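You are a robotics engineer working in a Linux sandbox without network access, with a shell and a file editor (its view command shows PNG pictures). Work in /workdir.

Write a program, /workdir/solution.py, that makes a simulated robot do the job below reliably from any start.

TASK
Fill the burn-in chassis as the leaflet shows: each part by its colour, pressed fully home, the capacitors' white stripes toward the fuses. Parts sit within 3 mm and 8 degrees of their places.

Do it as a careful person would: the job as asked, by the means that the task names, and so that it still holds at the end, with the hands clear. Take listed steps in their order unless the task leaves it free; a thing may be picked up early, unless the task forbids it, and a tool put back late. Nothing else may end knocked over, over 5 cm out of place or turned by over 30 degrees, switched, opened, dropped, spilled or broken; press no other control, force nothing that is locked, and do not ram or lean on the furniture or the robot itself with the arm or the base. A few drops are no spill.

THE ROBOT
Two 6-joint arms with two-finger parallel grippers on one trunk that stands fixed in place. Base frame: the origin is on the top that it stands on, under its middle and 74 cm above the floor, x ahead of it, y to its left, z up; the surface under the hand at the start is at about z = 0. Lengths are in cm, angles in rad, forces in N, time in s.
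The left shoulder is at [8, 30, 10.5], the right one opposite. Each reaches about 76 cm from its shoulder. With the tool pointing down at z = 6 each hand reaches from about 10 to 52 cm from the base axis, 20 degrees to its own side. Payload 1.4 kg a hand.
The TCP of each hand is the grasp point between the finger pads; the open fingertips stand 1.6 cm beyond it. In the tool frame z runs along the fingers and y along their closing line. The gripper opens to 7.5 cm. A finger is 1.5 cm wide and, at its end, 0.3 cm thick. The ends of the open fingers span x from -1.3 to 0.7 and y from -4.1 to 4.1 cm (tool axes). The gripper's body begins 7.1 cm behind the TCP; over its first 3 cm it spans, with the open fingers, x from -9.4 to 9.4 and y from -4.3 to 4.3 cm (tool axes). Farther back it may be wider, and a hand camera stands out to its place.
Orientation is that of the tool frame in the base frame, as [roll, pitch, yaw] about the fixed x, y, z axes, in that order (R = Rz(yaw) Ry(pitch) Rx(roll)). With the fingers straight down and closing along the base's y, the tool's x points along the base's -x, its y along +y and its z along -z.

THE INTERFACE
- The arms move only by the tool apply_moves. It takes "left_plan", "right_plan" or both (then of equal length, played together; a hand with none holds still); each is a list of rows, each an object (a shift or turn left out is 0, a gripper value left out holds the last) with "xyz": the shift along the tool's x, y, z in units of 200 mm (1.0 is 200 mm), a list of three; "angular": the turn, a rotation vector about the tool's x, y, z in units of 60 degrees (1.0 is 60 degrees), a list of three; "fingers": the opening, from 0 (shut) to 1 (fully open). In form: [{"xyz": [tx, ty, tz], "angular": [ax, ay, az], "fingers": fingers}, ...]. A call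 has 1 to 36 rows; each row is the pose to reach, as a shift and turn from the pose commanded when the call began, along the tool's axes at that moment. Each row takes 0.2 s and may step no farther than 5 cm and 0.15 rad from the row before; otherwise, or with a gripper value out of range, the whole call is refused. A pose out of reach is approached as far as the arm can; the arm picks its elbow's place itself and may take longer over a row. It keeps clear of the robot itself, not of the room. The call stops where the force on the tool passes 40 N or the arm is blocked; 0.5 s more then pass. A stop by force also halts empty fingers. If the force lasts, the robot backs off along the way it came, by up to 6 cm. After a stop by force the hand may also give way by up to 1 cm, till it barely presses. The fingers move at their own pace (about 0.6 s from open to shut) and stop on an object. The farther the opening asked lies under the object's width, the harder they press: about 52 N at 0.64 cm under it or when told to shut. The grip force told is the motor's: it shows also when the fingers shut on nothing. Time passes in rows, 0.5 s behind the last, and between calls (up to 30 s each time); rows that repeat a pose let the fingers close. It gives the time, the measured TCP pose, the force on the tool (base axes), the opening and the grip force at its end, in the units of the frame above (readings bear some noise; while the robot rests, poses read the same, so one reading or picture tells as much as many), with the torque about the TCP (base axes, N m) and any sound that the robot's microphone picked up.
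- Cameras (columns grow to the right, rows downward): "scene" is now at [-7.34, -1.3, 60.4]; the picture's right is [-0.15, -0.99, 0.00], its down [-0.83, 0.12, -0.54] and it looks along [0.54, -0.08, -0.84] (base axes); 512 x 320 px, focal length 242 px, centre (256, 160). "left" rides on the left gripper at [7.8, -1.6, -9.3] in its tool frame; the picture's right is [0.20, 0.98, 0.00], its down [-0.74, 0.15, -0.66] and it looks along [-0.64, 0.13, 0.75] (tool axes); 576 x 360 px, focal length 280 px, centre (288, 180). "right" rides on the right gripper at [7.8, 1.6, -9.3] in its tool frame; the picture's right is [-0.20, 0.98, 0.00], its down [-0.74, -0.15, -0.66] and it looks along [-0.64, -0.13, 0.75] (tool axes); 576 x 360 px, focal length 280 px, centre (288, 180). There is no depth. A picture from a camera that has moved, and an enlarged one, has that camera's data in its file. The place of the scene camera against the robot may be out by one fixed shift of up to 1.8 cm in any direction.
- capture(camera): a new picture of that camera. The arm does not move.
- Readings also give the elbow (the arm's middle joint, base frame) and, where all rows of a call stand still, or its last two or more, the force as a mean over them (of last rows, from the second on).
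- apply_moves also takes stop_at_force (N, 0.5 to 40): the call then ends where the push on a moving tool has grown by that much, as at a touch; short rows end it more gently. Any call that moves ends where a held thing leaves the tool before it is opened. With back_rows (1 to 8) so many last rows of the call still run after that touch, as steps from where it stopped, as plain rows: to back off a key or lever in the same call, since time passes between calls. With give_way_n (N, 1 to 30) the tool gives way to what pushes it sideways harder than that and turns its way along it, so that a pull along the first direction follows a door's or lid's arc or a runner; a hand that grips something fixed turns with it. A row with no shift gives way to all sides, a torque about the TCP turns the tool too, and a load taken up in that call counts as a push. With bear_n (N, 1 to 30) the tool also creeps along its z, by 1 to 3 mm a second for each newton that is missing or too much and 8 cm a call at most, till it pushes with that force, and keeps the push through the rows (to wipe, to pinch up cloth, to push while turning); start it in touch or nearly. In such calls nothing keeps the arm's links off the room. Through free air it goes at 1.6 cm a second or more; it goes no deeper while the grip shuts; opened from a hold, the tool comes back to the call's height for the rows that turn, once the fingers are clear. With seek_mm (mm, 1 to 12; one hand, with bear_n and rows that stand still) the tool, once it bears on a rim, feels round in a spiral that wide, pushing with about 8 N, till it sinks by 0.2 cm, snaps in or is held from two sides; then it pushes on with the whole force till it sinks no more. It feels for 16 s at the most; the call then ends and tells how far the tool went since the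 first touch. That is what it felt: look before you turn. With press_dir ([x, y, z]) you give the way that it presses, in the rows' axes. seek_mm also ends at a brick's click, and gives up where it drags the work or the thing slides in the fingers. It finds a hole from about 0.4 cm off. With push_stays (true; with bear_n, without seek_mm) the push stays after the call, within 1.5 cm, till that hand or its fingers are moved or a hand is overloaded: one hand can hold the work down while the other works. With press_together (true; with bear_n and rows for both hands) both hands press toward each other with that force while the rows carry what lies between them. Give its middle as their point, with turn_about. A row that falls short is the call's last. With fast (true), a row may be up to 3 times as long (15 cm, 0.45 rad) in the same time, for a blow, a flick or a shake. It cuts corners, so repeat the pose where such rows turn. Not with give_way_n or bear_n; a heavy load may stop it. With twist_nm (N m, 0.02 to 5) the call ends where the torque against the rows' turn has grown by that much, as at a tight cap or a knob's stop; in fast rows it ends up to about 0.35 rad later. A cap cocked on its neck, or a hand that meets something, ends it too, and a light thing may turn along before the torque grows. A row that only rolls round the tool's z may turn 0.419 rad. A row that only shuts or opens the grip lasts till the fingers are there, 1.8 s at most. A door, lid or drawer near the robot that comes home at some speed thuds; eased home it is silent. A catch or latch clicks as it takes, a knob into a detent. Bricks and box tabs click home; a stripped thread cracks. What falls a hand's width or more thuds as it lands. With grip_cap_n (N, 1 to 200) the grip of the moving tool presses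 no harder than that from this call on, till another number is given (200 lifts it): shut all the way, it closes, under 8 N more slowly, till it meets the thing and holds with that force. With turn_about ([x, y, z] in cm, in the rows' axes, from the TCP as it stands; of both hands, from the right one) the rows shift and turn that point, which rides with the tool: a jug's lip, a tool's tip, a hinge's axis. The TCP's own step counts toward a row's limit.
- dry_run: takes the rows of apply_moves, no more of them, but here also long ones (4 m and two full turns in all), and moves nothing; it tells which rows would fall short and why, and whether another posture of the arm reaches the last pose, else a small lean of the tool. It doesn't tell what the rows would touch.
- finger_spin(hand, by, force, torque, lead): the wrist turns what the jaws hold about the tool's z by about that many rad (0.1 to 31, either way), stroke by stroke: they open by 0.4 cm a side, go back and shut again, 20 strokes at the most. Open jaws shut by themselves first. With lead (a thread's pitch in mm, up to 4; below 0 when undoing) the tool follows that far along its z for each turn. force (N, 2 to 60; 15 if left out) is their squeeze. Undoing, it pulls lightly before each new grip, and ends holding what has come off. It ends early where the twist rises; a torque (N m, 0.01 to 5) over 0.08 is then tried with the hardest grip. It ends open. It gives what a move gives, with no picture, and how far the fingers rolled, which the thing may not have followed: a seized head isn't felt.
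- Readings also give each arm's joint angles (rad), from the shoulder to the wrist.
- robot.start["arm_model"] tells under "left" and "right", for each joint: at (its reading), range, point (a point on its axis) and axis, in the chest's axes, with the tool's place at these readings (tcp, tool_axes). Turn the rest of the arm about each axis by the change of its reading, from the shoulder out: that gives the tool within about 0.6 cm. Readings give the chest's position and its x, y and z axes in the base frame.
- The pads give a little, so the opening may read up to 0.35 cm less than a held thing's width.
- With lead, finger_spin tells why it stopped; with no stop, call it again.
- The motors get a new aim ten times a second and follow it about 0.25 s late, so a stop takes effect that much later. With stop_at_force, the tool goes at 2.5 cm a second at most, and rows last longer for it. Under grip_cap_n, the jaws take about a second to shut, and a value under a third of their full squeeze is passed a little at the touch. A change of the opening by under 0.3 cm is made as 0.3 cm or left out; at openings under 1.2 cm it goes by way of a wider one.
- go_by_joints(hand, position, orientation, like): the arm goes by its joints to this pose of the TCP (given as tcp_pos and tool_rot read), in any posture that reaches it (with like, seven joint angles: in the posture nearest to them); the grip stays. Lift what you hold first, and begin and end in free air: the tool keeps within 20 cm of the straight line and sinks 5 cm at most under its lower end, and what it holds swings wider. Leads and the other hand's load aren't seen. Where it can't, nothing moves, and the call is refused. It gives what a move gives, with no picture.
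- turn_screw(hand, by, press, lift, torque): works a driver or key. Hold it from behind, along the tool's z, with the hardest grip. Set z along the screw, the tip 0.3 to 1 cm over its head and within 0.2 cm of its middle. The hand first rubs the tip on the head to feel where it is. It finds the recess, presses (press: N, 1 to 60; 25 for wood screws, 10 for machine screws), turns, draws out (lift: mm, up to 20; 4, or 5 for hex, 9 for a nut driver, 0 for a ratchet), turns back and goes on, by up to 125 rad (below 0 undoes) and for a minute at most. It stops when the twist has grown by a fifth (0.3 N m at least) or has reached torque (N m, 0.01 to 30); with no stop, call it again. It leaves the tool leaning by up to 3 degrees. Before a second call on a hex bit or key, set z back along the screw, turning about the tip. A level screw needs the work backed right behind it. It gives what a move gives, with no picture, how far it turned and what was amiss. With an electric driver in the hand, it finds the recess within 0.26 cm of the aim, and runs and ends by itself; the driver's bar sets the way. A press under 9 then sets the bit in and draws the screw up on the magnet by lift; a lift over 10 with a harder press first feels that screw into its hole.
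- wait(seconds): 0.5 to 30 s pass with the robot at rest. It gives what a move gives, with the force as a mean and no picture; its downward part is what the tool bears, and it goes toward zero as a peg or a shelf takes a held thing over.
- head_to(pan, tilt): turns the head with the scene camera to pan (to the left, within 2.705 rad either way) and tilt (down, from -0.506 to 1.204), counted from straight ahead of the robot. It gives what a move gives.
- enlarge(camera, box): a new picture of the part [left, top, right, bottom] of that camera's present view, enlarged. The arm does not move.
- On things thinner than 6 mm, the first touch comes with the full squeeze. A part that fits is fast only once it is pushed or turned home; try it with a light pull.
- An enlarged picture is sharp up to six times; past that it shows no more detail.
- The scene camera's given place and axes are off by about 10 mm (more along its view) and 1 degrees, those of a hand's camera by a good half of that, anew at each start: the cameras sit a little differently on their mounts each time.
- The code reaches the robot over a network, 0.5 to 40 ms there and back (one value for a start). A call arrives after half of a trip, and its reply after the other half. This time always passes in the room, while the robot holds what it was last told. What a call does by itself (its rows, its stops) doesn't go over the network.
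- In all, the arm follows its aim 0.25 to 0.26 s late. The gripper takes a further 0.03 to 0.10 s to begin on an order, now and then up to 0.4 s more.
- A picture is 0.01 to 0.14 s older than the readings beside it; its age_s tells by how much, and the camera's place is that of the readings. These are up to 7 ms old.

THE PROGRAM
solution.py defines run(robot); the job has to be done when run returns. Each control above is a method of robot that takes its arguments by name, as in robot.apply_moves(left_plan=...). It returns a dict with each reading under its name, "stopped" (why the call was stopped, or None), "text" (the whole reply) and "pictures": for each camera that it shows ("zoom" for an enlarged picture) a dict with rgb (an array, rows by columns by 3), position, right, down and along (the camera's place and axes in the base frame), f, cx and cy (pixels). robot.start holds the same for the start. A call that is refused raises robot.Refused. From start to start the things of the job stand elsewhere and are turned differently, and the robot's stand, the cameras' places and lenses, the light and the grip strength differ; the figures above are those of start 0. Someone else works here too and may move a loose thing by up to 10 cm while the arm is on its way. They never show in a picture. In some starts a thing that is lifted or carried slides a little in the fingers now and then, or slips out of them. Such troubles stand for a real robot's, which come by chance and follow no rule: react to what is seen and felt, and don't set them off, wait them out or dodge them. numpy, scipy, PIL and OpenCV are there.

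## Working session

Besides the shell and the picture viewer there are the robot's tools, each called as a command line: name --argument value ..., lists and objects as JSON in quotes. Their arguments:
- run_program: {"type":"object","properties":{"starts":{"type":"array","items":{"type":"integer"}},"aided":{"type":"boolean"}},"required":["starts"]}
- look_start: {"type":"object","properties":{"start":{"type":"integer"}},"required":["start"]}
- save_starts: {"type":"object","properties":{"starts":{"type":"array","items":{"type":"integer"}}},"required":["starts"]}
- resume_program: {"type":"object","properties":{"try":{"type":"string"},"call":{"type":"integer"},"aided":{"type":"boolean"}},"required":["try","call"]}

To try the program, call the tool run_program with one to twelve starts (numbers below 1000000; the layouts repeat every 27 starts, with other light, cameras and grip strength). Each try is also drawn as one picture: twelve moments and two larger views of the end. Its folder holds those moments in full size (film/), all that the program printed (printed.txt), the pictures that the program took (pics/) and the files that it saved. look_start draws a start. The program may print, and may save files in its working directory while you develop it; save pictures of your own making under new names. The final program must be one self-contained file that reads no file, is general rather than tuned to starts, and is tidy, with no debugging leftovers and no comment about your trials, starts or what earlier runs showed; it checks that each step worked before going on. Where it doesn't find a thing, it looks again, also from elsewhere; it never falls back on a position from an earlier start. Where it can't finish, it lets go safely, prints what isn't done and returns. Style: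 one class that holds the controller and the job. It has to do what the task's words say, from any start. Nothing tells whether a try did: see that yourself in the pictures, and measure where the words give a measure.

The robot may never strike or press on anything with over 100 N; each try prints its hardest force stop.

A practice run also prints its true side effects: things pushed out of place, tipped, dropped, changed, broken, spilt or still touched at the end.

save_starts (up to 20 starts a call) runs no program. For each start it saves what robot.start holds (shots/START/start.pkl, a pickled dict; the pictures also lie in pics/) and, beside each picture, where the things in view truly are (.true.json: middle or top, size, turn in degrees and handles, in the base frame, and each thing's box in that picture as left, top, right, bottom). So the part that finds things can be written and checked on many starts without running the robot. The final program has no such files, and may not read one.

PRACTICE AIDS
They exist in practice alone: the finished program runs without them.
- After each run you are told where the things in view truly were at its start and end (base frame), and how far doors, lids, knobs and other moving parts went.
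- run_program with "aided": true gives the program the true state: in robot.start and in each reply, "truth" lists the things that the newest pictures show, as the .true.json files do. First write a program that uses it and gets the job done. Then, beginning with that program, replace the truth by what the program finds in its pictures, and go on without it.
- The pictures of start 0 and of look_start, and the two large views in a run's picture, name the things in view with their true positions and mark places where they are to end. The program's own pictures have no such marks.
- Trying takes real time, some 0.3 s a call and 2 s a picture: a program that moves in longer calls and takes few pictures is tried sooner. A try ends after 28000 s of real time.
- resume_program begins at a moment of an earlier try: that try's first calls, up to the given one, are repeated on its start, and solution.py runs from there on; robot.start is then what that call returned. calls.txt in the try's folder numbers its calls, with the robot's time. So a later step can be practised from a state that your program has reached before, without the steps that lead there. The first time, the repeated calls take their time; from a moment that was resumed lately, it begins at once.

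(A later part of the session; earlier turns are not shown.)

```bash
cd /workdir && cat src/30*.py src/35*.py
```

```text
# ---------------------------------------------------------------- vision

# Hue, its range to either side, and least saturation, once the picture is white balanced.
HUES = {"red": (0, 10, 0.33), "orange": (23, 10, 0.27), "brown": (19, 11, 0.2),
        "yellow": (50, 9, 0.42), "blue": (220, 22, 0.33), "green": (150, 35, 0.17)}
DARK_PRINT = ("orange", "yellow")  # parts of other colours bear a white print
BOARD_COLOUR = np.array([0.9, 1.0, 1.07])
FAR = 999.0


def camera_pose(picture):
    axes = np.array([picture["right"], picture["down"], picture["along"]]).T
    return rigid(Rotation.from_matrix(axes).as_matrix(), picture["position"])


def make_view(picture, pose, gains):
    """A white balanced picture with its camera's pose."""
    rgb = cv2.GaussianBlur((picture["rgb"] * gains / 255).astype(np.float32), (0, 0), 0.8)
    return Record(rgb=rgb, hsv=cv2.cvtColor(rgb, cv2.COLOR_RGB2HSV), pose=pose, f=picture["f"],
                  centre=np.array([picture["cx"], picture["cy"]]) - 0.5,
                  size=np.array(rgb.shape[1::-1]), depth=np.full(rgb.shape[:2], FAR, np.float32))


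def project(view, points):
    """The pixels and depths of points."""
    local = (points - view.pose[:3, 3]) @ view.pose[:3, :3]
    depth = np.maximum(local[..., 2], 0.5)
    return view.centre + view.f * local[..., :2] / depth[..., None], depth


def rays(view, pixels):
    """The rays through pixels, each one unit of depth long."""
    flat = (pixels - view.centre) / view.f
    return np.concatenate([flat, np.ones_like(flat[..., :1])], -1) @ view.pose[:3, :3].T


def on_level(view, pixels, z):
    """Where the rays through pixels meet a level plane."""
    ray = rays(view, pixels)
    return view.pose[:3, 3] + ray * (z - view.pose[2, 3]) / np.minimum(ray[..., 2:], -1e-3)


def in_frame(view, pixels, margin=0):
    return ((pixels >= margin) & (pixels <= view.size - 1 - margin)).all(-1)


def lookup(image, pixels):
    """The image's values at the pixels, given as rows by columns by 2."""
    return cv2.remap(image, pixels.astype(np.float32), None, cv2.INTER_LINEAR, borderMode=cv2.BORDER_REPLICATE)


def depth_map(view, bodies):
    """How far off the nearest of the bodies is at each pixel."""
    depth = np.full(view.size[::-1] // 2, FAR, np.float32)
    for body in bodies:
        pixels, depths = project(view, body.points)
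        low, high = np.zeros(2, int), view.size // 2
        if depths.min() > 0.5:
            low, high = np.clip([pixels.min(0) / 2 - 1, pixels.max(0) / 2 + 2], low, high).astype(int)
        if depths.max() > 0.5 and (high > low).all():
            cells = grid(range(low[1], high[1]), range(low[0], high[0]))[:, ::-1]
            patch = depth[low[1]:high[1], low[0]:high[0]]
            hits = pierce(body, view.pose[:3, 3], rays(view, cells * 2 + 0.5))
            np.minimum(patch, hits.reshape(patch.shape), out=patch)
    return cv2.resize(depth, tuple(view.size), interpolation=cv2.INTER_NEAREST)


def mask_off(view, bodies):
    """The view with what lies behind the bodies marked as hidden."""
    return Record(**{**vars(view), "depth": depth_map(view, bodies)})


def reframed(view, frame):
    """The view with its camera's pose given in another frame."""
    return Record(**{**vars(view), "pose": invert(frame) @ view.pose})


def tint(view, colour):
    """How surely each pixel has the colour, from 0 to 1."""
    hue, saturation, value = cv2.split(view.hsv)
    if colour == "white":
        return ramp(saturation, 0.3, 0.12) * ramp(value, 0.2, 0.6)
    middle, width, least = HUES[colour]
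    sure = ramp(abs((hue - middle + 180) % 360 - 180), width + 3, width - 3)
    sure *= ramp(saturation, least - 0.06, least + 0.06) * ramp(saturation * value, 0.02, 0.05)
    vivid = np.maximum(ramp(saturation, 0.53, 0.63) * ramp(value, 0.3, 0.48), ramp(value, 0.6, 0.72))
    return sure * {"orange": 0.75 + 0.25 * vivid, "brown": 1 - vivid}.get(colour, 1)


def morph(image, operation, size):
    return cv2.morphologyEx(image, operation, np.ones([int(size / 2) * 2 + 3] * 2, np.uint8))


def evidence(view, shape, colour, scale):
    """How much each pixel speaks for each look of a patch, at so many pixels to the cm."""
    _, saturation, value = cv2.split(view.hsv)
    own, whiteness, level = tint(view, colour), value * (1 - saturation), value + 0.05
    grey = ramp(saturation, 0.13, 0.07) * ramp(value, 0.28, 0.4)
    against = 1 - 0.5 * np.maximum(ramp(saturation, 0.4, 0.55), ramp(value, 0.3, 0.2))
    glint = ramp(morph(whiteness, cv2.MORPH_TOPHAT, shape.thin * scale) / level, 0.1, 0.3)
    notch = morph(own, cv2.MORPH_BLACKHAT, shape.thin * scale)
    strokes = morph(*(value, cv2.MORPH_BLACKHAT) if colour in DARK_PRINT else (whiteness, cv2.MORPH_TOPHAT), scale / 4)
    return np.stack([own - against * (1 - own),
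                     0.4 * grey + 0.4 * ramp(saturation, 0.26, 0.1) - 0.2 - own,
                     0.9 * glint + notch - 0.55 - 1.1 * (1 - own) * ramp(saturation, 0.25, 0.45),
                     morph(ramp(strokes / level, 0.06, 0.2), cv2.MORPH_DILATE, scale / 5) - 0.5])


def agreement(view, maps, shape, skin, poses):
    """For each pose, the evidence summed over the pixels that the shape would cover."""
    local = (invert(view.pose) @ poses).astype(np.float32)
    patches = skin.T.astype(np.float32)
    x, y, z = (local[:, :3, :3] @ patches[:3] + local[:, :3, 3:]).swapaxes(0, 1)
    z = np.maximum(z, 0.5)
    u, v = x / z * np.float32(view.f) + np.float32(view.centre[0]), y / z * np.float32(view.f) + np.float32(view.centre[1])
    eye = invert(local)[:, :3, 3].astype(np.float32)
    facing = eye @ patches[3:6] - (patches[:3] * patches[3:6]).sum(0)
    pins = skin[:, 7] == METAL
    if pins.any():
        way = eye[:, :, None] - patches[:3, pins] + 1e-6
        ends = (np.array([-1, 1])[:, None, None, None] * shape.half[:, None] - patches[:3, pins]) / way
        facing[:, pins] *= np.maximum(ends.min(0).max(1), 0) > ends.max(0).min(1)
    width, height = view.size
    inside = (u > 0) & (u < width - 1) & (v > 0) & (v < height - 1)
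    index = np.where(inside, (v + 0.5).astype(np.int32) * width + (u + 0.5).astype(np.int32), 0)
    seen = inside & (facing > 0) & (z < view.depth.take(index) + 0.25)
    votes = maps.take(index + skin[:, 7].astype(np.int32) * width * height)
    mirror = ramp(facing / np.sqrt(x * x + y * y + z * z), 0.65, 0.3) * (skin[:, 7] == TINT)
    votes += mirror * (0.1 - votes.clip(max=0.1)) * shape.gloss  # a slanting surface mirrors other colours
    return (votes * seen * facing * patches[6] / (z * z * z)).sum(1) * view.f ** 2


def climb(score, poses, scatter, keep, rng, rounds=12):
    """Improve the best of the poses by ever smaller random steps; the best come first."""
    values = np.concatenate([score(batch) for batch in np.array_split(poses, len(poses) // 400 + 1)])
    best = np.argsort(-values)[:keep]
    poses, values = poses[best], values[best]
    for size in np.geomspace(1, 0.15, rounds):
        steps = rng.normal(size=(len(poses), 12, 6)) * scatter * size * (rng.random((len(poses), 12, 6)) < 0.6)
        trials = nudge(poses[:, None], steps)
        results = score(trials.reshape(-1, 4, 4)).reshape(len(poses), -1)
        better = results.max(1) > values
        poses[better] = trials[better, results.argmax(1)[better]]
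        values = np.maximum(values, results.max(1))
    return poses[np.argsort(-values)]


def outline(view, shape, pose):
    """Points on the border of the shape's tinted area, and its outward normals in the picture."""
    points, normals = [], []
    covered = np.zeros(view.depth.shape, np.uint8)
    for piece in shape.pieces:
        piece = carry(pose, piece)
        pixels, depth = project(view, piece)
        if depth.min() < 2 or not in_frame(view, pixels, -20).any():
            continue
        ring = cv2.convexHull(pixels.astype(np.float32), returnPoints=False)[:, 0]
        cv2.fillConvexPoly(covered, pixels[ring].round().astype(np.int32), 1)
        ring = np.r_[ring, ring[0]]
        sides = np.diff(pixels[ring], axis=0)
        arc = np.r_[0, np.cumsum(length(sides))]
        stops = np.arange(1, arc[-1], 4.0)
        points.append(np.stack([np.interp(stops, arc, piece[ring, i]) for i in range(3)], 1))
        normals.append(unit(sides[np.searchsorted(arc, stops) - 1]) @ [[0, -1], [1, 0]])
    if not points:
        return np.zeros((0, 3)), np.zeros((0, 2))
    points, normals = np.concatenate(points), np.concatenate(normals)
    keep = lookup(covered, (project(view, points)[0] + 2 * normals)[None])[0] == 0
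    if shape.name == "capacitor":
        keep &= ~on_stripe(carry(invert(pose), points), 0.3)
    elif shape.name == "chassis":
        keep &= carry(invert(pose), points)[:, 2] > SOCKET_TOP - 0.02  # the shaded sides have no clear edge
    else:  # a face that is seen nearly edge on mirrors what lies behind it
        sight = unit(view.pose[:3, 3] - points)
        out = normals @ view.pose[:3, :2].T
        out = unit(out - sight * np.sum(out * sight, 1, keepdims=True)) @ pose[:3, :3]
        facing = np.sum(np.sign(out) * (abs(out) > 0.96) * (sight @ pose[:3, :3]), 1)
        keep &= (facing < 0.015) | (facing > 0.2)
    spots = carry(pose, shape.marks[:, :3])
    across, up = shape.marks[:, 3:6] @ pose[:3, :3].T, shape.marks[:, 6:] @ pose[:3, :3].T
    along = project(view, spots + 0.01 * np.cross(up, across))[0] - project(view, spots)[0]
    sight = view.pose[:3, 3] - spots
    facing = np.sum(sight * up, 1) > length(sight) * np.maximum(0.3, 9 * length(sight) / view.f)
    return np.r_[points[keep], spots[facing]], np.r_[normals[keep], unit(along[facing]) @ [[0, 1], [-1, 0]]]


def edges(view, shape, pose, inner, reach):
    """Match the outline to the picture's edges, within the reach in cm.

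    Gives how each point's pixel moves along its normal as the pose is nudged, how far off its
    edge is, and how clear that is.
    """
    points, normals = outline(view, shape, pose)
    pixels, depth = project(view, points)
    keep = in_frame(view, pixels, 5)
    if keep.any():
        for offset in (-3, 0, 4):
            keep &= depth < lookup(view.depth, (pixels + offset * normals).round()[None])[0] + 0.3
    if not keep.any():
        return np.zeros((0, 6)), np.zeros(0), np.zeros(0)
    points, normals, pixels, depth = points[keep], normals[keep], pixels[keep], depth[keep]
    span = np.maximum(reach * view.f / depth, 2)[:, None]
    steps = np.arange(-int(span.max()) - 3, int(span.max()) + 4)
    lines = pixels[:, None] + steps[:, None] * normals[:, None]
    sideways = normals[:, None, ::-1] * [1.2, -1.2]
    colours = sum(lookup(view.rgb, lines + side * sideways) for side in (-1, 0, 1)) / 3
    slope = length(colours[:, 3:-1] - colours[:, 1:-3])
    member = lookup(inner, lines)
    drop = np.clip(member[:, :-6] - member[:, 6:], 0.33 * shape.gloss, 1)
    before, here, after = slope[:, :-2], slope[:, 1:-1], slope[:, 2:]
    steps = steps[3:-3]
    merit = np.sqrt(here) * drop * (here >= before) * (here > after) * ramp(abs(steps), span * 2, 0)
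    best = np.arange(len(points)), (merit * (abs(steps) <= span)).argmax(1)
    peak = 0.5 * (after - before)[best] / np.maximum((2 * here - before - after)[best], 1e-6)
    clarity = ramp(drop[best], 0.15, 0.6) * ramp(here[best], 0.01, 0.08) * (merit[best] > 0)
    slant = np.sum(normals * (pixels - view.centre), 1) / view.f
    pull = (np.c_[normals, -slant] * (view.f / depth)[:, None]) @ view.pose[:3, :3].T
    return np.c_[pull, np.cross(points - pose[:3, 3], pull)], steps[best[1]] + np.clip(peak, -1, 1), clarity


def refine(views, shape, colour, pose, slack, reaches=(0.35, 0.25, 0.15, 0.08, 0.05), prior=None, shifts=None):
    """Fit the shape's outline to the views, near the prior pose by the slack of each step.

    Views after the first may be off by a shift of their own. Gives the pose, these shifts,
    how many outline points match an edge, and their share of the visible ones.
    """
    prior = pose if prior is None else prior
    inner = [tint(view, colour) for view in views]
    shifts = np.zeros((len(views), 3)) if shifts is None else shifts
    stiffness = 1 / np.r_[slack, np.full(3 * len(views) - 3, 0.1)] ** 2
    for reach in reaches:
        rows, misses, weights = [], [], []
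        for i, view in enumerate(views):
            pulls, miss, clarity = edges(view, shape, shift(shifts[i]) @ pose, inner[i], reach)
            rows.append(np.concatenate([pulls] + [pulls[:, :3] * (i == k) for k in range(1, len(views))], 1))
            misses.append(miss)
            weights.append(clarity)
        rows, misses, weights = map(np.concatenate, (rows, misses, weights))
        scale = np.maximum(length(rows[:, :3]) * reach / 3, 0.9)
        drift = np.r_[gap(prior, pose), shifts[1:].ravel()]
        step = np.zeros(len(drift))
        for _ in range(5):
            trust = weights / (1 + ((misses - rows @ step) / scale) ** 2) ** 1.5 * 0.5
            belief = stiffness / (1 + stiffness * (drift + step) ** 2 / 9)
            information = rows.T * trust @ rows + np.diag(belief)
            step = np.linalg.solve(information, rows.T * trust @ misses - belief * drift)
        pose = nudge(pose, step[:6])
        shifts[1:] += step[6:].reshape(-1, 3)
    matched = np.sum((abs(misses - rows @ step) < 1.5) & (weights > 0.2))
    return Record(pose=pose, shifts=shifts, matched=matched, share=matched / max(len(misses), 1))


def fit_chassis(view, rng, doubt):
    """A fit that gives the camera's pose by the chassis, or None; the view's may be off by the doubt."""
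    pose, reaches = np.eye(4), (0.3, 0.2, 0.12, 0.08, 0.05)
    slack = doubt * np.array([1, 1, 0.6, 0.02, 0.02, 0.025])
    if doubt > 0.4:
        maps = 2 * np.stack([tint(view, "green"), tint(view, "white")]) - 1
        seeds = nudge(pose, rng.normal(size=(int(1200 * doubt), 6)) * slack)
        pose = climb(lambda poses: agreement(view, maps, CHASSIS, CHASSIS.coarse, poses),
                     seeds, slack / 3, 8, rng)[0]
        reaches = (0.9, 0.7, 0.5) + reaches
    fit = refine([view], CHASSIS, "white", pose, slack, reaches)
    fit.camera = invert(fit.pose) @ view.pose
    return fit if fit.matched > 50 and fit.share > 0.45 else None


def board_colours(view):
    """The colours, with green as 1, of the kit board in a located and masked view."""
    pixels, depth = project(view, grid(spread(15, 1.5) - 1, spread(35, 1.5), [BOARD_TOP]))
    seen = in_frame(view, pixels, 2) & (depth < lookup(view.depth, pixels[None])[0] + 0.3)
    colours = lookup(view.rgb, pixels[None])[0]
    colours = colours[seen & (colours.min(1) > 0.25) & (colours.max(1) < 0.97)]
    return colours / colours[:, 1:2]


def clearance(shape, poses, bodies):
    return distance(bodies, carry(poses, shape.probes), 1.5).min(-1)


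def plausibility(shape, poses, bodies):
    """How well loose parts in these poses would rest among the bodies; 0 is best."""
    points = carry(poses, np.r_[shape.probes, shape.tips])
    room = distance(bodies, points, 1.5)
    sunk = np.maximum(-room[:, :len(shape.probes)].min(1) - 0.15, -points[..., 2].min(1) - 0.15)
    spans = (points - poses[:, None, :3, 3]) @ drum(1, [0], 8).T - 4 * np.maximum(room - 0.15, 0)[..., None]
    toppling = -spans.max(1).min(1)
    upright = abs(poses[:, 2, :3])
    lean = np.sqrt(np.maximum(1 - upright.max(1) ** 2, 0))
    if shape.name == "capacitor":
        lean = np.minimum(upright[:, 2], length(upright[:, :2]))
    return -0.6 * np.maximum(sunk, 0) - 0.12 * toppling.clip(0, 3) - 0.04 * ramp(lean, 0.05, 0.25)


def witness(view, shape, colour, pose):
    """What a view has to say on a part near this pose."""
    scale = view.f / project(view, pose[:3, 3])[1]
    return Record(view=view, shape=shape, area=shape.area * scale ** 2, maps=evidence(view, shape, colour, scale))


def rate(seen, poses, fine=False):
    """How well each of the poses agrees with a witness; about 1 for a clear match."""
    return agreement(seen.view, seen.maps, seen.shape, seen.shape.fine if fine else seen.shape.coarse, poses) / seen.area


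def resting_poses(view, shape, pixel, bodies, rng):
    """Poses in which a part that shows at the pixel could rest on the bodies."""
    faces = np.r_[about(EY, np.arange(4) * np.pi / 2), about(EX, [-np.pi / 2, np.pi / 2])]
    rolls = about(EZ, np.arange(0, 6.2, np.pi / 4) if shape.name == "capacitor" else np.zeros(1))
    flat = about(EZ, np.arange(0, 6.2, np.pi / 12))[:, None, None] @ faces[:, None] @ rolls
    spins = np.r_[flat.reshape(-1, 3, 3), Rotation.random(900, random_state=rng).as_matrix()]
    spots = np.array([on_level(view, pixel, z) for z in np.arange(0.5, 7.5, 0.4)])
    free = distance(bodies, spots) > 0.2
    poses = rigid(spins[:, None], spots[free][:10] if free.any() else spots[-1:])
    fits = clearance(shape, poses, bodies) > -0.25
    poses = poses[np.arange(len(poses)), np.where(fits.any(1), fits.argmax(1), -1)]
    return nudge(poses, rng.normal(size=(len(poses), 6)) * [0.35, 0.35, 0, 0, 0, 0])


def distinct(shape, poses, count):
    """The first few of the poses that differ in more than the part's symmetry."""
    chosen = []
    for pose in poses:
        if all(apart(shape, pose, other) > 0.45 for other in chosen) and len(chosen) < count:
            chosen.append(pose)
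    return chosen


def apart(shape, first, second):
    """How far the part's corners are from each other in two poses."""
    twins = [second] if shape.name == "capacitor" else [second, second @ HALF_TURN]
    return min(length(carry(first, shape.body.points) - carry(twin, shape.body.points)).max() for twin in twins)


def vote(seen, pose):
    """How well the witness agrees with each way round that a part with the outline of this pose may be."""
    return rate(seen, pose @ seen.shape.turns, True)


def best_shift(seen, pose):
    """The shift across the line of sight that best lays the pose on a witness."""
    steps = grid(*[np.linspace(-0.8, 0.8, 9)] * 2) @ seen.view.pose[:3, :2].T
    return steps[np.argmax(rate(seen, shift(steps) @ pose) - 0.08 * length(steps))]


def fit_loose(views, shape, colour, seeds, bodies, rng):
    """The pose of a loose part that best explains the views, searched for from the seeds."""
    witnesses = [witness(view, shape, colour, seeds[0]) for view in views]
    scatter = np.array([0.25, 0.25, 0.2, 0.15, 0.15, 0.15])
    guesses = []
    for seen in witnesses:
        def score(poses):
            return rate(seen, poses) + plausibility(shape, poses, bodies)
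        found = distinct(shape, climb(score, seeds, scatter, 30, rng), 4)
        twins = np.concatenate([pose @ shape.turns for pose in found[:2]])
        guesses += found + distinct(shape, climb(score, twins, scatter / 2, 16, rng, 6), 6)
    fits = []
    for guess in distinct(shape, guesses, 20):
        shifts = np.array([best_shift(seen, guess) for seen in witnesses])
        fit = refine(views, shape, colour, shift(shifts[0]) @ guess, [0.15, 0.15, 0.08, 0.06, 0.06, 0.06],
                     shifts=shifts - shifts[0])
        fit.ratings = [rate(seen, shift([offset]) @ fit.pose, True)[0] for seen, offset in zip(witnesses, fit.shifts)]
        fit.score = (fit.ratings[0] + 0.7 * np.maximum(fit.ratings[1:], 0).sum()) / (0.3 + 0.7 * len(views))
        fit.score += 0.15 * fit.share + plausibility(shape, fit.pose[None], bodies)[0] - 0.1 * length(fit.shifts).max()
        fits.append(fit)
    fit = max(fits, key=lambda fit: fit.score)
    fit.votes = sum(vote(seen, shift(offset) @ fit.pose) for seen, offset in zip(witnesses, fit.shifts))
    return fit


def blobs(mask, least):
    """The pixels of each patch of the mask that has at least this area, largest first."""
    _, labels, stats, _ = cv2.connectedComponentsWithStats(mask.astype(np.uint8))
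    areas = stats[1:, cv2.CC_STAT_AREA]
    return [np.argwhere(labels == i + 1)[:, ::-1] * 1.0 for i in np.argsort(-areas) if areas[i] >= least]


def chassis_guesses(view):
    """Poses that the chassis may have, but for a half turn, by the green patches in a view in the base frame."""
    for pixels in blobs(tint(view, "green") > 0.5, 200)[:3]:
        centre, size, angle = cv2.minAreaRect(on_level(view, pixels, PANEL_TOP)[:, :2].astype(np.float32))
        yaw = np.radians(angle + 90 * (size[0] > size[1]))
        if 20 < max(size) < 40:
            yield rigid(about(EZ, yaw), (*centre, 0))


def leaflet_panels(view):
    """The pixels of the corners of green patches behind the chassis, and the sheet's pose by each."""
    for pixels in blobs(tint(view, "green") > 0.5, 4e-3 * view.f ** 2)[:6]:
        ray = rays(view, pixels)
        upright = ray[:, :0:-1] / ray[:, :1]
        quad = pixels[(upright / upright.std(0) @ np.sign(PANEL_CORNERS).T).argmax(0)]
        spots = on_level(view, quad, np.repeat(PANEL_LEVELS, 2)[:, None])
        across = (spots[1] - spots[0] + spots[3] - spots[2]) / 2
        if spots[:, 0].min() > CHASSIS_HALF[0] + 2 and abs(length(across) - PANEL_WIDTH) < 1.5:
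            yaw = np.arctan2(-across[0], across[1])
            yield quad, rigid(about(EZ, yaw), spots.mean(0) * (1, 1, 0))


def read_panel(view, quad):
    """The colour for each socket as a green panel shows it; None if it is not the view from above."""
    mapping = cv2.getPerspectiveTransform(PANEL_CORNERS.astype(np.float32), quad.astype(np.float32))
    patch = grid(spread(1.5, 0.1), spread(1.5, 0.1))
    pixels = {socket: cv2.perspectiveTransform((patch + (x, y))[None], mapping)
              for socket, (_, x, y) in SOCKETS.items()}
    colours = {}
    for name, choices in COLOURS.items():
        places = {socket: pixels[socket] for socket in SOCKETS if SOCKETS[socket][0] == name}
        if len(choices) == 1 and min(lookup(tint(view, choices[0]), at).mean() for at in places.values()) < 0.1:
            return None
        blueness = np.array([lookup(view.rgb, at)[0].mean(0) @ (-1, 0, 1) for at in places.values()])
        if len(choices) == 2 and np.ptp(blueness) < 0.025:
            return None
        for socket, blue in zip(places, blueness > (blueness.min() + blueness.max()) / 2):
            colours[socket] = choices[0 if blue else -1]
    return colours


def fit_mount(views, width, mount):
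    """The hand camera's pose on the tool, by its views of the shut and the open fingers; or None."""
    tips = [(0, APEX), (1, APEX + (width / 2 + 0.16) * EY), (1, APEX - (width / 2 + 0.16) * EY)]
    views = [Record(**{**vars(view), "pose": mount}) for view in views]
    greys = [view.rgb[..., 0] for view in views]
    up = unit(np.diff(project(views[0], np.array([APEX - EY, APEX + EY]))[0], axis=0)[0]) @ [[0, -1], [1, 0]]
    seen = []
    for i, tip in tips:
        dark = (np.percentile(greys[i], 3) + np.median(greys[i][:100])) / 2
        patches = blobs((greys[i] < dark) & (greys[1 - i] > greys[i] * 1.5), 150)
        pixels = np.concatenate([np.zeros((0, 2))] + patches)
        pixels = pixels[length(pixels - project(views[i], tip)[0]) < 80]
        if not len(pixels):
            return None
        seen.append(pixels[pixels @ up > (pixels @ up).max() - 3].mean(0) + up * 1.5)

    def misses(step):
        views[0].pose = views[1].pose = nudge(mount, step)
        pixels = [project(views[i], tip)[0] for i, tip in tips]
        return np.r_[np.ravel(np.subtract(pixels, seen)), step / (0.6, 0.6, 0.6, 0.01, 0.01, 0.01)]

    fit = least_squares(misses, np.zeros(6))
    return nudge(mount, fit.x) if length(fit.fun) < 5 else None


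def part_bodies(part):
    return [moved(part.shape.body, part.pose), moved(part.shape.pins, part.pose)]


def in_work_area(points):
    return (abs(points[..., :2] - WORK_AREA.centre) < WORK_AREA.half).all(-1)


def coloured_spots(view, known):
    """The places and colours of what shows in the work area besides the known bodies, nearest first."""
    covered = cv2.dilate((depth_map(view, known) < FAR).astype(np.uint8), np.ones((7, 7), np.uint8))
    spots = []
    for colour in LOOKALIKES:
        mask = (tint(view, colour) > 0.5) & (covered == 0)
        inward = cv2.distanceTransform(mask.astype(np.uint8), cv2.DIST_L2, 3)
        for pixels in blobs(mask, 8):
            merit = lookup(inward, pixels[None, :30000])[0] - 0.2 * length(pixels[:30000] - pixels.mean(0))
            place = on_level(view, pixels[merit.argmax()], 2.0)
            area = len(pixels) * (project(view, place)[1] / view.f) ** 2
            if in_work_area(place) and 0.6 < area < 60:
                spots.append(Record(place=place, colour=colour))
    return sorted(spots, key=lambda spot: length(spot.place - view.pose[:3, 3]))


def recognise(views, place, colour, bodies, rng, guess=None):
    """The part that best explains a patch of the colour at this place in the first view, or None."""
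    parts = []
    for name, shade in next(kinds for kinds in LOOKALIKES.values() if colour in dict(kinds).values()):
        shape = SHAPES[name]
        seeds = resting_poses(views[0], shape, project(views[0], place)[0], bodies, rng)
        if guess is not None:
            near = nudge(guess, rng.normal(size=(8, 1, 6)) * (0.2, 0.2, 0.1, 0, 0, 0)) @ shape.turns
            seeds = np.r_[near.reshape(-1, 4, 4), seeds]
        fit = fit_loose(views, shape, shade, seeds, bodies, rng)
        if fit.share > 0.3 and fit.ratings[0] * shape.area > 1.2:
            parts.append(Record(shape=shape, colour=shade, pose=fit.pose, votes=fit.votes, merit=fit.score * shape.area))
    return max(parts, key=lambda part: part.merit, default=None)


def tinted_share(view, part, pose):
    """How much of the part's coloured surface shows its colour, if it has this pose; 1 if it is hidden."""
    scale = view.f / project(view, pose[:3, 3])[1]
    skin = part.shape.fine[part.shape.fine[:, 7] == TINT]
    own = tint(view, part.colour)
    votes, area = (agreement(view, image, part.shape, skin, pose[None])[0] for image in (own, np.ones_like(own)))
    return votes / area if area > 1.2 * scale ** 2 else 1.0


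def still_there(view, part):
    """Whether the view leaves it open that the part lies where it was seen."""
    return tinted_share(view, part, part.pose) > 0.35
```

```bash
cd /workdir && cat src/40*.py src/50*.py
```

```text
# ---------------------------------------------------------------- grips: poses of a part in the tool frame

PAD = grid(np.arange(-2.6, 0.7, 0.15), [0], np.arange(TIP - 0.075, -0.7, -0.15))
PAD = PAD[PAD[:, 0] > np.interp(-PAD[:, 2], -FINGER[:, 0], FINGER[:, 1])]
PAD_GIVE = 0.08  # by how much the opening reads less than a held part's width
HOVER = 0.6  # how high the pins are lined up over their holes
BACK_OFF = 4.5  # how far a hand draws back from a part that it has passed on
# The forces that the joints are asked for, their friction included: to get the pins into their
# holes, to push the part in while it is held, and to press on its top.
ENTERING_FORCE = 16
SEATING_FORCES = (21, 27, 33)
PRESSING_FORCES = (22, 38)
PATIENCE = 12  # setbacks after which a socket is given up
NEVER = 99.0  # the cost of what cannot be done
GRASP_TOLERANCE = np.array([0.08, 0.08, 0.1, 0.03, 0.03, 0.03])
SEAT_TOLERANCE = np.array([0.02, 0.02, 0.12, 0.018, 0.018, 0.018])


def grip_set(shape, leans, rolls, spots, depths):
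    """Grips with the fingertips so deep beyond a spot on the part's axis; angles in degrees."""
    lean, roll, spot, depth = grid(leans, rolls, spots, depths).T
    return (rigid(about(EY, np.radians(lean)), (TIP - depth)[:, None] * EZ)
            @ rigid(about(EZ, np.radians(roll)), -spot[:, None] * shape.half[2] * EZ))


def pick_grips(shape):
    rolls = range(0, 360, 15 if shape.name == "capacitor" else 90)
    grips = grip_set(shape, range(0, 360, 15), rolls, (-0.45, 0, 0.45), (0, 0.15, 0.3, 0.5, 0.8))
    return grips[grip_costs(shape, grips) < NEVER]


def passing_grips(shape):
    """The grips with which a hand may take a part from the other."""
    rolls = range(0, 360, 30 if shape.name == "capacitor" else 90)
    grips = np.r_[grip_set(shape, (-36, -18, 0, 18, 36), rolls, [-1], (1.15, 1.7)),
                  grip_set(shape, (-150, 180, 150), rolls, [1], (1.15, 1.6)),
                  grip_set(shape, (-90, 90), rolls, [0.45], [0.5])]
    return grips[grip_costs(shape, grips) < NEVER]


def grip_widths(shape, grips):
    if shape.name == "capacitor":
        return np.full(grips.shape[:-2], 2 * shape.half[0])
    half = shape.half + 0.07 * (shape.name == "fuse") + KINDS[shape.name].pin / 2 * EZ
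    return 2 * half[abs(grips[..., 1, :3]).argmax(-1)]


def grip_costs(shape, grips):
    """How unsure the grips are, by the area on which the pads hold."""
    points = abs(carry(invert(grips), PAD))
    held = (points < shape.half - 0.08).all(-1)
    if shape.name == "capacitor":
        held &= length(points[..., :2]) < 0.45
    area = held.sum(-1) * 0.15 ** 2
    return np.where(area > 0.55, 0.9 * ramp(area, 2.0, 0.55) ** 2, NEVER)


def entry(shape, grip):
    """How far the fingertips go past the nearest point of the part to get to the grip."""
    return TIP - carry(grip, np.r_[shape.body.points, shape.tips])[:, 2].min()


def twins(shape):
    """The turns that leave a part the same."""
    return np.array([np.eye(4)] if shape.name == "capacitor" else [np.eye(4), HALF_TURN])


def squared(shape, grips):
    """The grips as they are once both pads lie flat on the part."""
    across = grips[..., 1, :3] * (1, 1, 0) + 1e-9 * EX
    if shape.name != "capacitor":
        across = across * (abs(across) == abs(across).max(-1, keepdims=True))
    across = (grips[..., :3, :3] @ unit(across)[..., None])[..., 0]
    spin = unit(np.cross(across, EY)) * np.arccos(across[..., 1:2].clip(-1, 1))
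    return nudge(grips, np.concatenate([-grips[..., :3, 3] * EY, spin], -1))


def finger_room(shape, grips, tools, bodies, slack=0.0, opened=0.0):
    """How far the fingers, wider than the part by the slack on each side, are from the bodies."""
    widths, room = grip_widths(shape, grips), np.zeros(len(grips))
    for width in np.unique(widths):
        points = carry(tools[widths == width], finger_points(width + 2 * slack, opened))
        room[widths == width] = distance(bodies, points, 1.5).min(-1)
    return room


def hand_room(shape, grips, others):
    """How far a hand at each of the grips is from a second hand at each of the others."""
    def one_way(first, second):
        tools, widths = invert(second), grip_widths(shape, second)
        points = [carry(tool, np.r_[finger_points(width, 0.45), OUTPOSTS]) for tool, width in zip(tools, widths)]
        points, own = np.array(points), grip_widths(shape, first)
        hands = {width: hand_bodies(width, (-1, 1), 0.45) for width in np.unique(own)}
        return np.array([distance(hands[width], carry(grip, points), 1.0).min(-1) for grip, width in zip(first, own)])

    return np.minimum(one_way(grips, others), one_way(others, grips).T)


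def fit_held(view, part, width, rng):
    """The grip on a part that best explains a view in the tool frame and the fingers' opening."""
    shape = part.shape
    seen = witness(view, shape, part.colour, part.pose)

    def belief(grips, prior):
        steps = gap(prior, grips)
        return -0.12 * ramp(length(steps[..., 3:]), 0.08, 0.4) - 0.06 * ramp(length(steps[..., :3]), 0.2, 0.7)

    def fit_near(prior):
        scatter = np.array([0.3, 0, 0.3, 0.1, 0.15, 0.1])
        found = climb(lambda grips: rate(seen, squared(shape, grips)) + belief(grips, prior),
                      nudge(prior, rng.normal(size=(400, 6)) * scatter * 1.3), scatter / 1.5, 16, rng)
        fits = [refine_held(view, part, grip) for grip in [prior] + distinct(shape, squared(shape, found), 4)]
        for fit in fits:
            fit.score = rate(seen, fit.pose[None], True)[0] + 0.5 * (fit.share - 1) + belief(fit.pose, prior)
        return max(fits, key=lambda fit: fit.score)

    fit = fit_near(squared(shape, part.pose))
    misfit = (grip_widths(shape, fit.pose @ shape.turns) - PAD_GIVE - width) / 0.2
    part.votes = part.votes + vote(seen, fit.pose) - 0.3 * np.minimum(misfit ** 2, 4)
    if part.votes.max() > part.votes[0] + 0.03:
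        best = shape.turns[part.votes.argmax()]
        part.votes = part.votes[abs(best @ shape.turns[:, None] - shape.turns).sum((2, 3)).argmin(1)]
        fit = fit_near(squared(shape, fit.pose @ best))
    fit.shown = tinted_share(view, part, fit.pose)
    return fit


def refine_held(view, part, grip):
    """Fit a held part's outline; it can slide and swing between the pads, and a round one can roll."""
    square = squared(part.shape, grip)
    frame = rigid(about(EY, np.arctan2(square[0, 2], square[2, 2])))
    slack = [0.3, 0.04, 0.3, 0.02, 0.1, 0.3 if part.shape.name == "capacitor" else 0.02]
    fit = refine([reframed(view, frame)], part.shape, part.colour, invert(frame) @ grip, slack,
                 (0.25, 0.2, 0.12, 0.08, 0.05), invert(frame) @ square)
    fit.pose = frame @ fit.pose
    return fit


def fit_offered(view, part, pose, rng):
    """The pose of a part in the other hand, which holds it at about this pose."""
    shape = part.shape
    seen = witness(view, shape, part.colour, pose)
    scatter = np.array([0.45, 0.45, 0.45, 0.04, 0.04, 0.04])
    found = climb(lambda poses: rate(seen, poses) - 0.02 * length(gap(pose, poses) / scatter).clip(max=5),
                  nudge(pose, rng.normal(size=(500, 6)) * scatter), scatter / 2, 12, rng)[0]
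    fit = refine([view], shape, part.colour, found, [0.2, 0.2, 0.2, 0.03, 0.03, 0.03],
                 prior=rigid(pose[:3, :3], found[:3, 3]))
    fit.votes = vote(seen, fit.pose)
    return fit


def seated_height(view, part, home):
    """How far a part stands above its place; far if it is not seen in the socket, the right way round."""
    seen = witness(view, part.shape, part.colour, home)
    poses = shift(np.arange(0, KINDS[part.shape.name].pin + 0.2, 0.1)[:, None] * EZ) @ home
    fit = refine([view], part.shape, part.colour, poses[rate(seen, poses, True).argmax()],
                 [0.04, 0.04, 0.5, 0.02, 0.02, 0.05], (0.2, 0.12, 0.08, 0.05))
    right, turned = rate(seen, fit.pose @ [np.eye(4), HALF_TURN], True)
    height = fit.pose[2, 3] - home[2, 3]
    standing = apart(part.shape, fit.pose, shift(height * EZ) @ home) < 0.6
    return height if standing and fit.share > 0.35 and right > max(-0.1, turned - 0.06) else FAR


class ChassisFiller:
    """The controller of both arms and the job. A setback is raised as a RuntimeError."""

    def __init__(self, robot):
        self.robot = robot
        self.rng = np.random.default_rng(1)
        start = robot.start
        chest = rigid(np.array(start["chest axes"]).T, start["chest position"])
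        self.head = Record(name="scene", pose=None, gains=np.ones(3), lens=start["pictures"]["scene"])
        self.arms = []
        for name, side in (("left", -1), ("right", 1)):
            self.arms.append(Record(
                name=name, side=side, chain=make_chain(start["arm_model"][name], chest), gains=np.ones(3),
                lens=start["pictures"][name], sense=np.zeros(6), opening=OPEN, held=None, sightings=[]))
        self.read(start)
        for arm in self.arms:
            arm.mount = invert(forward(arm.chain, arm.q)[0]) @ camera_pose(arm.lens)
        self.stand = np.eye(4)
        self.errors = np.zeros(len(ERROR_SIZES))
        self.set_errors(self.errors)
        self.chassis = None
        self.leaflet = []
        self.wanted = {}  # the colour for each socket
        self.loose = []
        self.placed = {}  # the part in each socket
        self.done = set()  # the sockets whose parts are home
        self.setbacks = dict.fromkeys(SOCKETS, 0)
        self.tables = {}
        self.meetings = None

    def other(self, arm):
        return self.arms[arm is self.arms[0]]

    # ------------------------------------------------------------ joint control

    def read(self, reply):
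        """Take in the readings of a reply."""
        for arm in self.arms:
            spin = Rotation.from_euler("xyz", reply[arm.name + "_tool_rot"]).as_matrix()
            arm.q = inverse(arm.chain, rigid(spin, reply[arm.name + "_tcp_pos"]))[0]
            arm.angles = arm.q - PLAY * arm.sense
            arm.width = reply[arm.name + "_width"]
            arm.force = np.array(reply[arm.name + "_wrist_force"])

    def anchor(self, arm):
        """Command the pose that the arm is in, so that later rows start from a known pose."""
        arm.aim = np.clip(arm.q, arm.chain.low + 0.01, arm.chain.high - 0.01)
        pose = forward(arm.chain, arm.aim)[0]
        self.read(self.robot.go_by_joints(
            hand=arm.name, position=pose[:3, 3].tolist(),
            orientation=Rotation.from_matrix(pose[:3, :3]).as_euler("xyz").tolist()))

    def play(self, arm, aims, opening=None, **options):
        """Send the joints through these aims; a move that is cut short is a setback."""
        path = [arm.aim]
        for aim in np.clip(aims, arm.chain.low + 0.005, arm.chain.high - 0.005):
            poses = forward(arm.chain, np.linspace(path[-1], aim, 9))[0]
            steps = gap(poses[:-1], poses[1:])
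            rows = 8 * max(length(steps[:, :3]).max() / 4.6, length(steps[:, 3:]).max() / 0.14)
            path += list(np.linspace(path[-1], aim, int(rows) + 2)[1:])
        while len(path) > 1:
            poses = forward(arm.chain, np.array(path[:37]))[0]
            steps = gap(np.eye(4), invert(poses[0]) @ poses[1:])
            steps = steps[np.maximum.accumulate(length(steps[:, 3:])) < 2.9]  # under half a turn a call
            plan = [{"xyz": (step[:3] / 20).tolist(), "angular": (step[3:] * 3 / np.pi).tolist()} for step in steps]
            if opening is not None:
                arm.opening = min(opening, OPEN)
                plan[0]["fingers"] = arm.opening / OPEN
            reply = self.robot.apply_moves(**{arm.name + "_plan": plan}, **options)
            self.read(reply)
            path = path[len(plan):]
            arm.aim = path[0]
            if reply["stopped"] or "out of reach" in reply["text"] or "would meet" in reply["text"]:
                self.anchor(arm)
                raise RuntimeError(reply["stopped"] or "the arm fell short")

    def drive(self, arm, path, opening=None):
        """Take the links along a path of angles, each aim leading by what friction holds back."""
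        aims, aim, reached = [], arm.aim, arm.angles
        for angles in path:
            moving = abs(angles - reached) > 0.001
            arm.sense = np.where(moving, np.sign(angles - reached), arm.sense)
            reached = np.where(moving, angles, reached)
            aim = np.where(moving, angles + arm.sense * (friction_lag(arm.chain, angles) + PLAY), aim)
            aims.append(aim)
        self.play(arm, aims + [aim], opening)

    def relax(self, arm):
        """Aim each joint at where it is, so that it does not creep on."""
        self.play(arm, [arm.q])

    def set_fingers(self, arm, opening):
        self.play(arm, [arm.aim], opening)

    def tool(self, arm, angles=None):
        """The tool's pose in the world, now or at the given angles."""
        angles = arm.angles if angles is None else angles
        return arm.base @ forward(arm.chain, angles + arm.offsets)[0] @ arm.tip

    def solve(self, arm, poses):
        """The angles for tool poses in the world, and how far these are from a limit."""
        angles, reachable = inverse(arm.chain, invert(arm.base) @ poses @ invert(arm.tip))
        angles = angles - arm.offsets
        margins = np.minimum(angles - arm.chain.low, arm.chain.high - angles) - (0, 0, 0, 0, 0.25, 0)
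        return angles, np.where(reachable, margins.min(-1), -1.0)

    def glide(self, arm, goal, step=1.0):
        """Take the tool straight toward a pose, so many cm a row, as far as the arm reaches."""
        start = self.tool(arm)
        way = gap(start, goal)
        count = int(max(length(way[:3]), length(way[3:]) * 12) / step) + 1
        angles, margins = self.solve(arm, nudge(start, np.arange(1, count + 1)[:, None] / count * way))
        within = np.flatnonzero(margins > -0.05)
        if not len(within):
            raise RuntimeError("the pose is out of reach")
        self.drive(arm, angles[:within[-1] + 1])

    def press(self, arm, point, *forces):
        """Push a point of the tool straight down with each of the forces in turn, then ease off."""
        try:
            for force in forces:
                spot = carry(forward(arm.chain, arm.q)[0], [point])[0]
                aim = arm.q - force * jacobian(arm.chain, arm.q, spot)[2] / STIFFNESS
                self.play(arm, np.r_[np.linspace(arm.aim, aim, 6)[1:], [aim] * 2])
            self.relax(arm)
        except RuntimeError:
            pass  # the robot has eased off by itself; what the push did is looked at next

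    def best_step(self, arm, grip, goal, tolerance):
        """The step of the joints that most surely takes what rides at the grip to the goal.

        Each joint that moves adds its scatter, so a small step is left to the finest joints.
        """
        pose = self.tool(arm) @ grip
        rates = gap(pose, self.tool(arm, arm.angles + 1e-4 * np.eye(6)) @ grip).T * 1e4 / tolerance[:, None]
        error = gap(pose, goal) / tolerance
        choices = grid(*[(0, 1)] * 6)
        steps = np.linalg.pinv(rates * choices[:, None], 1e-6) @ error
        misses = length(steps @ rates.T - error) ** 2 + choices @ (length(rates.T) * SCATTER) ** 2
        ends = arm.angles + steps
        allowed = (((ends > arm.chain.low + 0.02) & (ends < arm.chain.high - 0.02)) | (choices == 0)).all(1)
        return steps[np.argmin(misses + 1e6 * ~(allowed & (abs(steps).max(1) < 0.3)))]

    def steer(self, arm, goal, tolerance, tries=2):
        """Bring the tool to a nearby pose, within the tolerance of each coordinate if it can."""
        for _ in range(tries):
            if length(gap(self.tool(arm), goal) / tolerance) < 1.5:
                break
            step = self.best_step(arm, np.eye(4), goal, tolerance)
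            if step.any():
                self.drive(arm, np.linspace(arm.angles, arm.angles + step, 3)[1:])

    # ------------------------------------------------------------ what stands where, and routes through it

    def hand(self, arm):
        """The bodies of the gripper and of what it holds, where they are now."""
        bodies = hand_bodies(arm.width, [arm.side]) + (part_bodies(arm.held) if arm.held else [])
        return [moved(body, self.tool(arm)) for body in bodies]

    def limbs(self, arm, angles=None):
        lines = limb_points(arm.chain, (arm.angles if angles is None else angles) + arm.offsets)
        return [limb_body(carry(arm.base, line)) for line in lines]

    def frame(self, arm):
        """What stands still around the robot itself."""
        return [moved(body, arm.base) for body in (TRUNK, AISLE)]

    def home(self, socket):
        return self.chassis @ home_pose(socket)

    def loose_bodies(self, without=None):
        return [body for part in self.loose if part is not without for body in part_bodies(part)]

    def fittings(self, without=None):
        """The leaflet and the parts in their sockets."""
        return self.leaflet + [moved(part.shape.body, self.home(socket))
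                               for socket, part in self.placed.items() if part is not without]

    def furniture(self):
        """What stands on the kit board, besides the parts."""
        return HOLDER_BODIES + [moved(body, self.chassis) for body in CHASSIS_BODIES]

    def things(self, without=None):
        """The table and all that is on it, if need be without one part."""
        if self.chassis is None:
            return []
        return GROUND + self.furniture() + self.fittings(without) + self.loose_bodies(without)

    def obstacles(self, arm):
        other = self.other(arm)
        return self.things() + self.frame(arm) + self.hand(other) + self.limbs(other)

    def headroom(self, arm, angles, bodies, width=OPEN):
        """How far the arm, with what it holds, is from the bodies at each of these angles."""
        points = [finger_points(width), bulk_points([arm.side])]
        points += [body.points for body in part_bodies(arm.held)] if arm.held else []
        hand = distance(bodies, carry(self.tool(arm, angles), np.concatenate(points)), 6.0).min(-1)
        limbs = limb_points(arm.chain, angles + arm.offsets)[:, 1:].reshape(len(angles), -1, 3)
        limbs = distance(bodies, carry(arm.base, limbs), 6.0 + LIMB).min(-1) - LIMB
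        return np.min([hand, limbs, own_room(arm.chain, angles)], 0)

    def route(self, arm, goal, width):
        """Angles to pass through, so that the arm gets to the goal clear of everything."""
        bodies, start, up = self.obstacles(arm), arm.angles, -SHOULDER
        routes = [[start + a * up, goal + b * up] for a, b in product((0, 0.12, 0.25, 0.45), repeat=2)]
        routes += [[start + 0.15 * up, (start + goal) / 2 + 0.3 * up + detour, goal + 0.15 * up]
                   for detour in self.rng.normal(size=(30, 6)) * (0.25, 0.25, 0.3, 0.4, 0.3, 0.3)]
        routes = [np.clip([start, *vias, goal], arm.chain.low + 0.02, arm.chain.high - 0.02) for vias in routes]
        best, least = None, np.inf
        for vias in sorted(routes, key=lambda vias: (abs(np.diff(vias, axis=0)) @ (3, 3, 2, 1, 1, 1)).sum()):
            angles = np.concatenate([np.linspace(a, b, int(abs(b - a) @ (30, 30, 20, 12, 10, 6) / 1.5) + 2)
                                     for a, b in zip(vias, vias[1:])])
            room = self.headroom(arm, angles, bodies, width)
            poses = self.tool(arm, angles)
            gone = np.cumsum(np.r_[0, length(gap(poses[:-1], poses[1:]) * (1, 1, 1, 8, 8, 8))])
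            needed = np.minimum(room[0] + 0.2 * gone, room[-1] + 0.2 * (gone[-1] - gone)).clip(max=2.8)
            if (needed - room).max() < least:
                best, least = vias, (needed - room).max()
            if least < 0.3:
                break
        if least > 2:
            raise RuntimeError("there is no clear way")
        return best[1:]

    def travel(self, arm, goal, opening=None):
        """Take the arm to these angles through free air."""
        vias = self.route(arm, goal, max(arm.width, opening or 0))
        self.drive(arm, np.repeat(vias, 2, axis=0)[:-1], opening)

    def park(self, arm):
        goal = inverse(arm.chain, PARKING[arm.name])[0]
        if abs(goal - arm.angles).max() > 0.05:
            self.travel(arm, goal)
```

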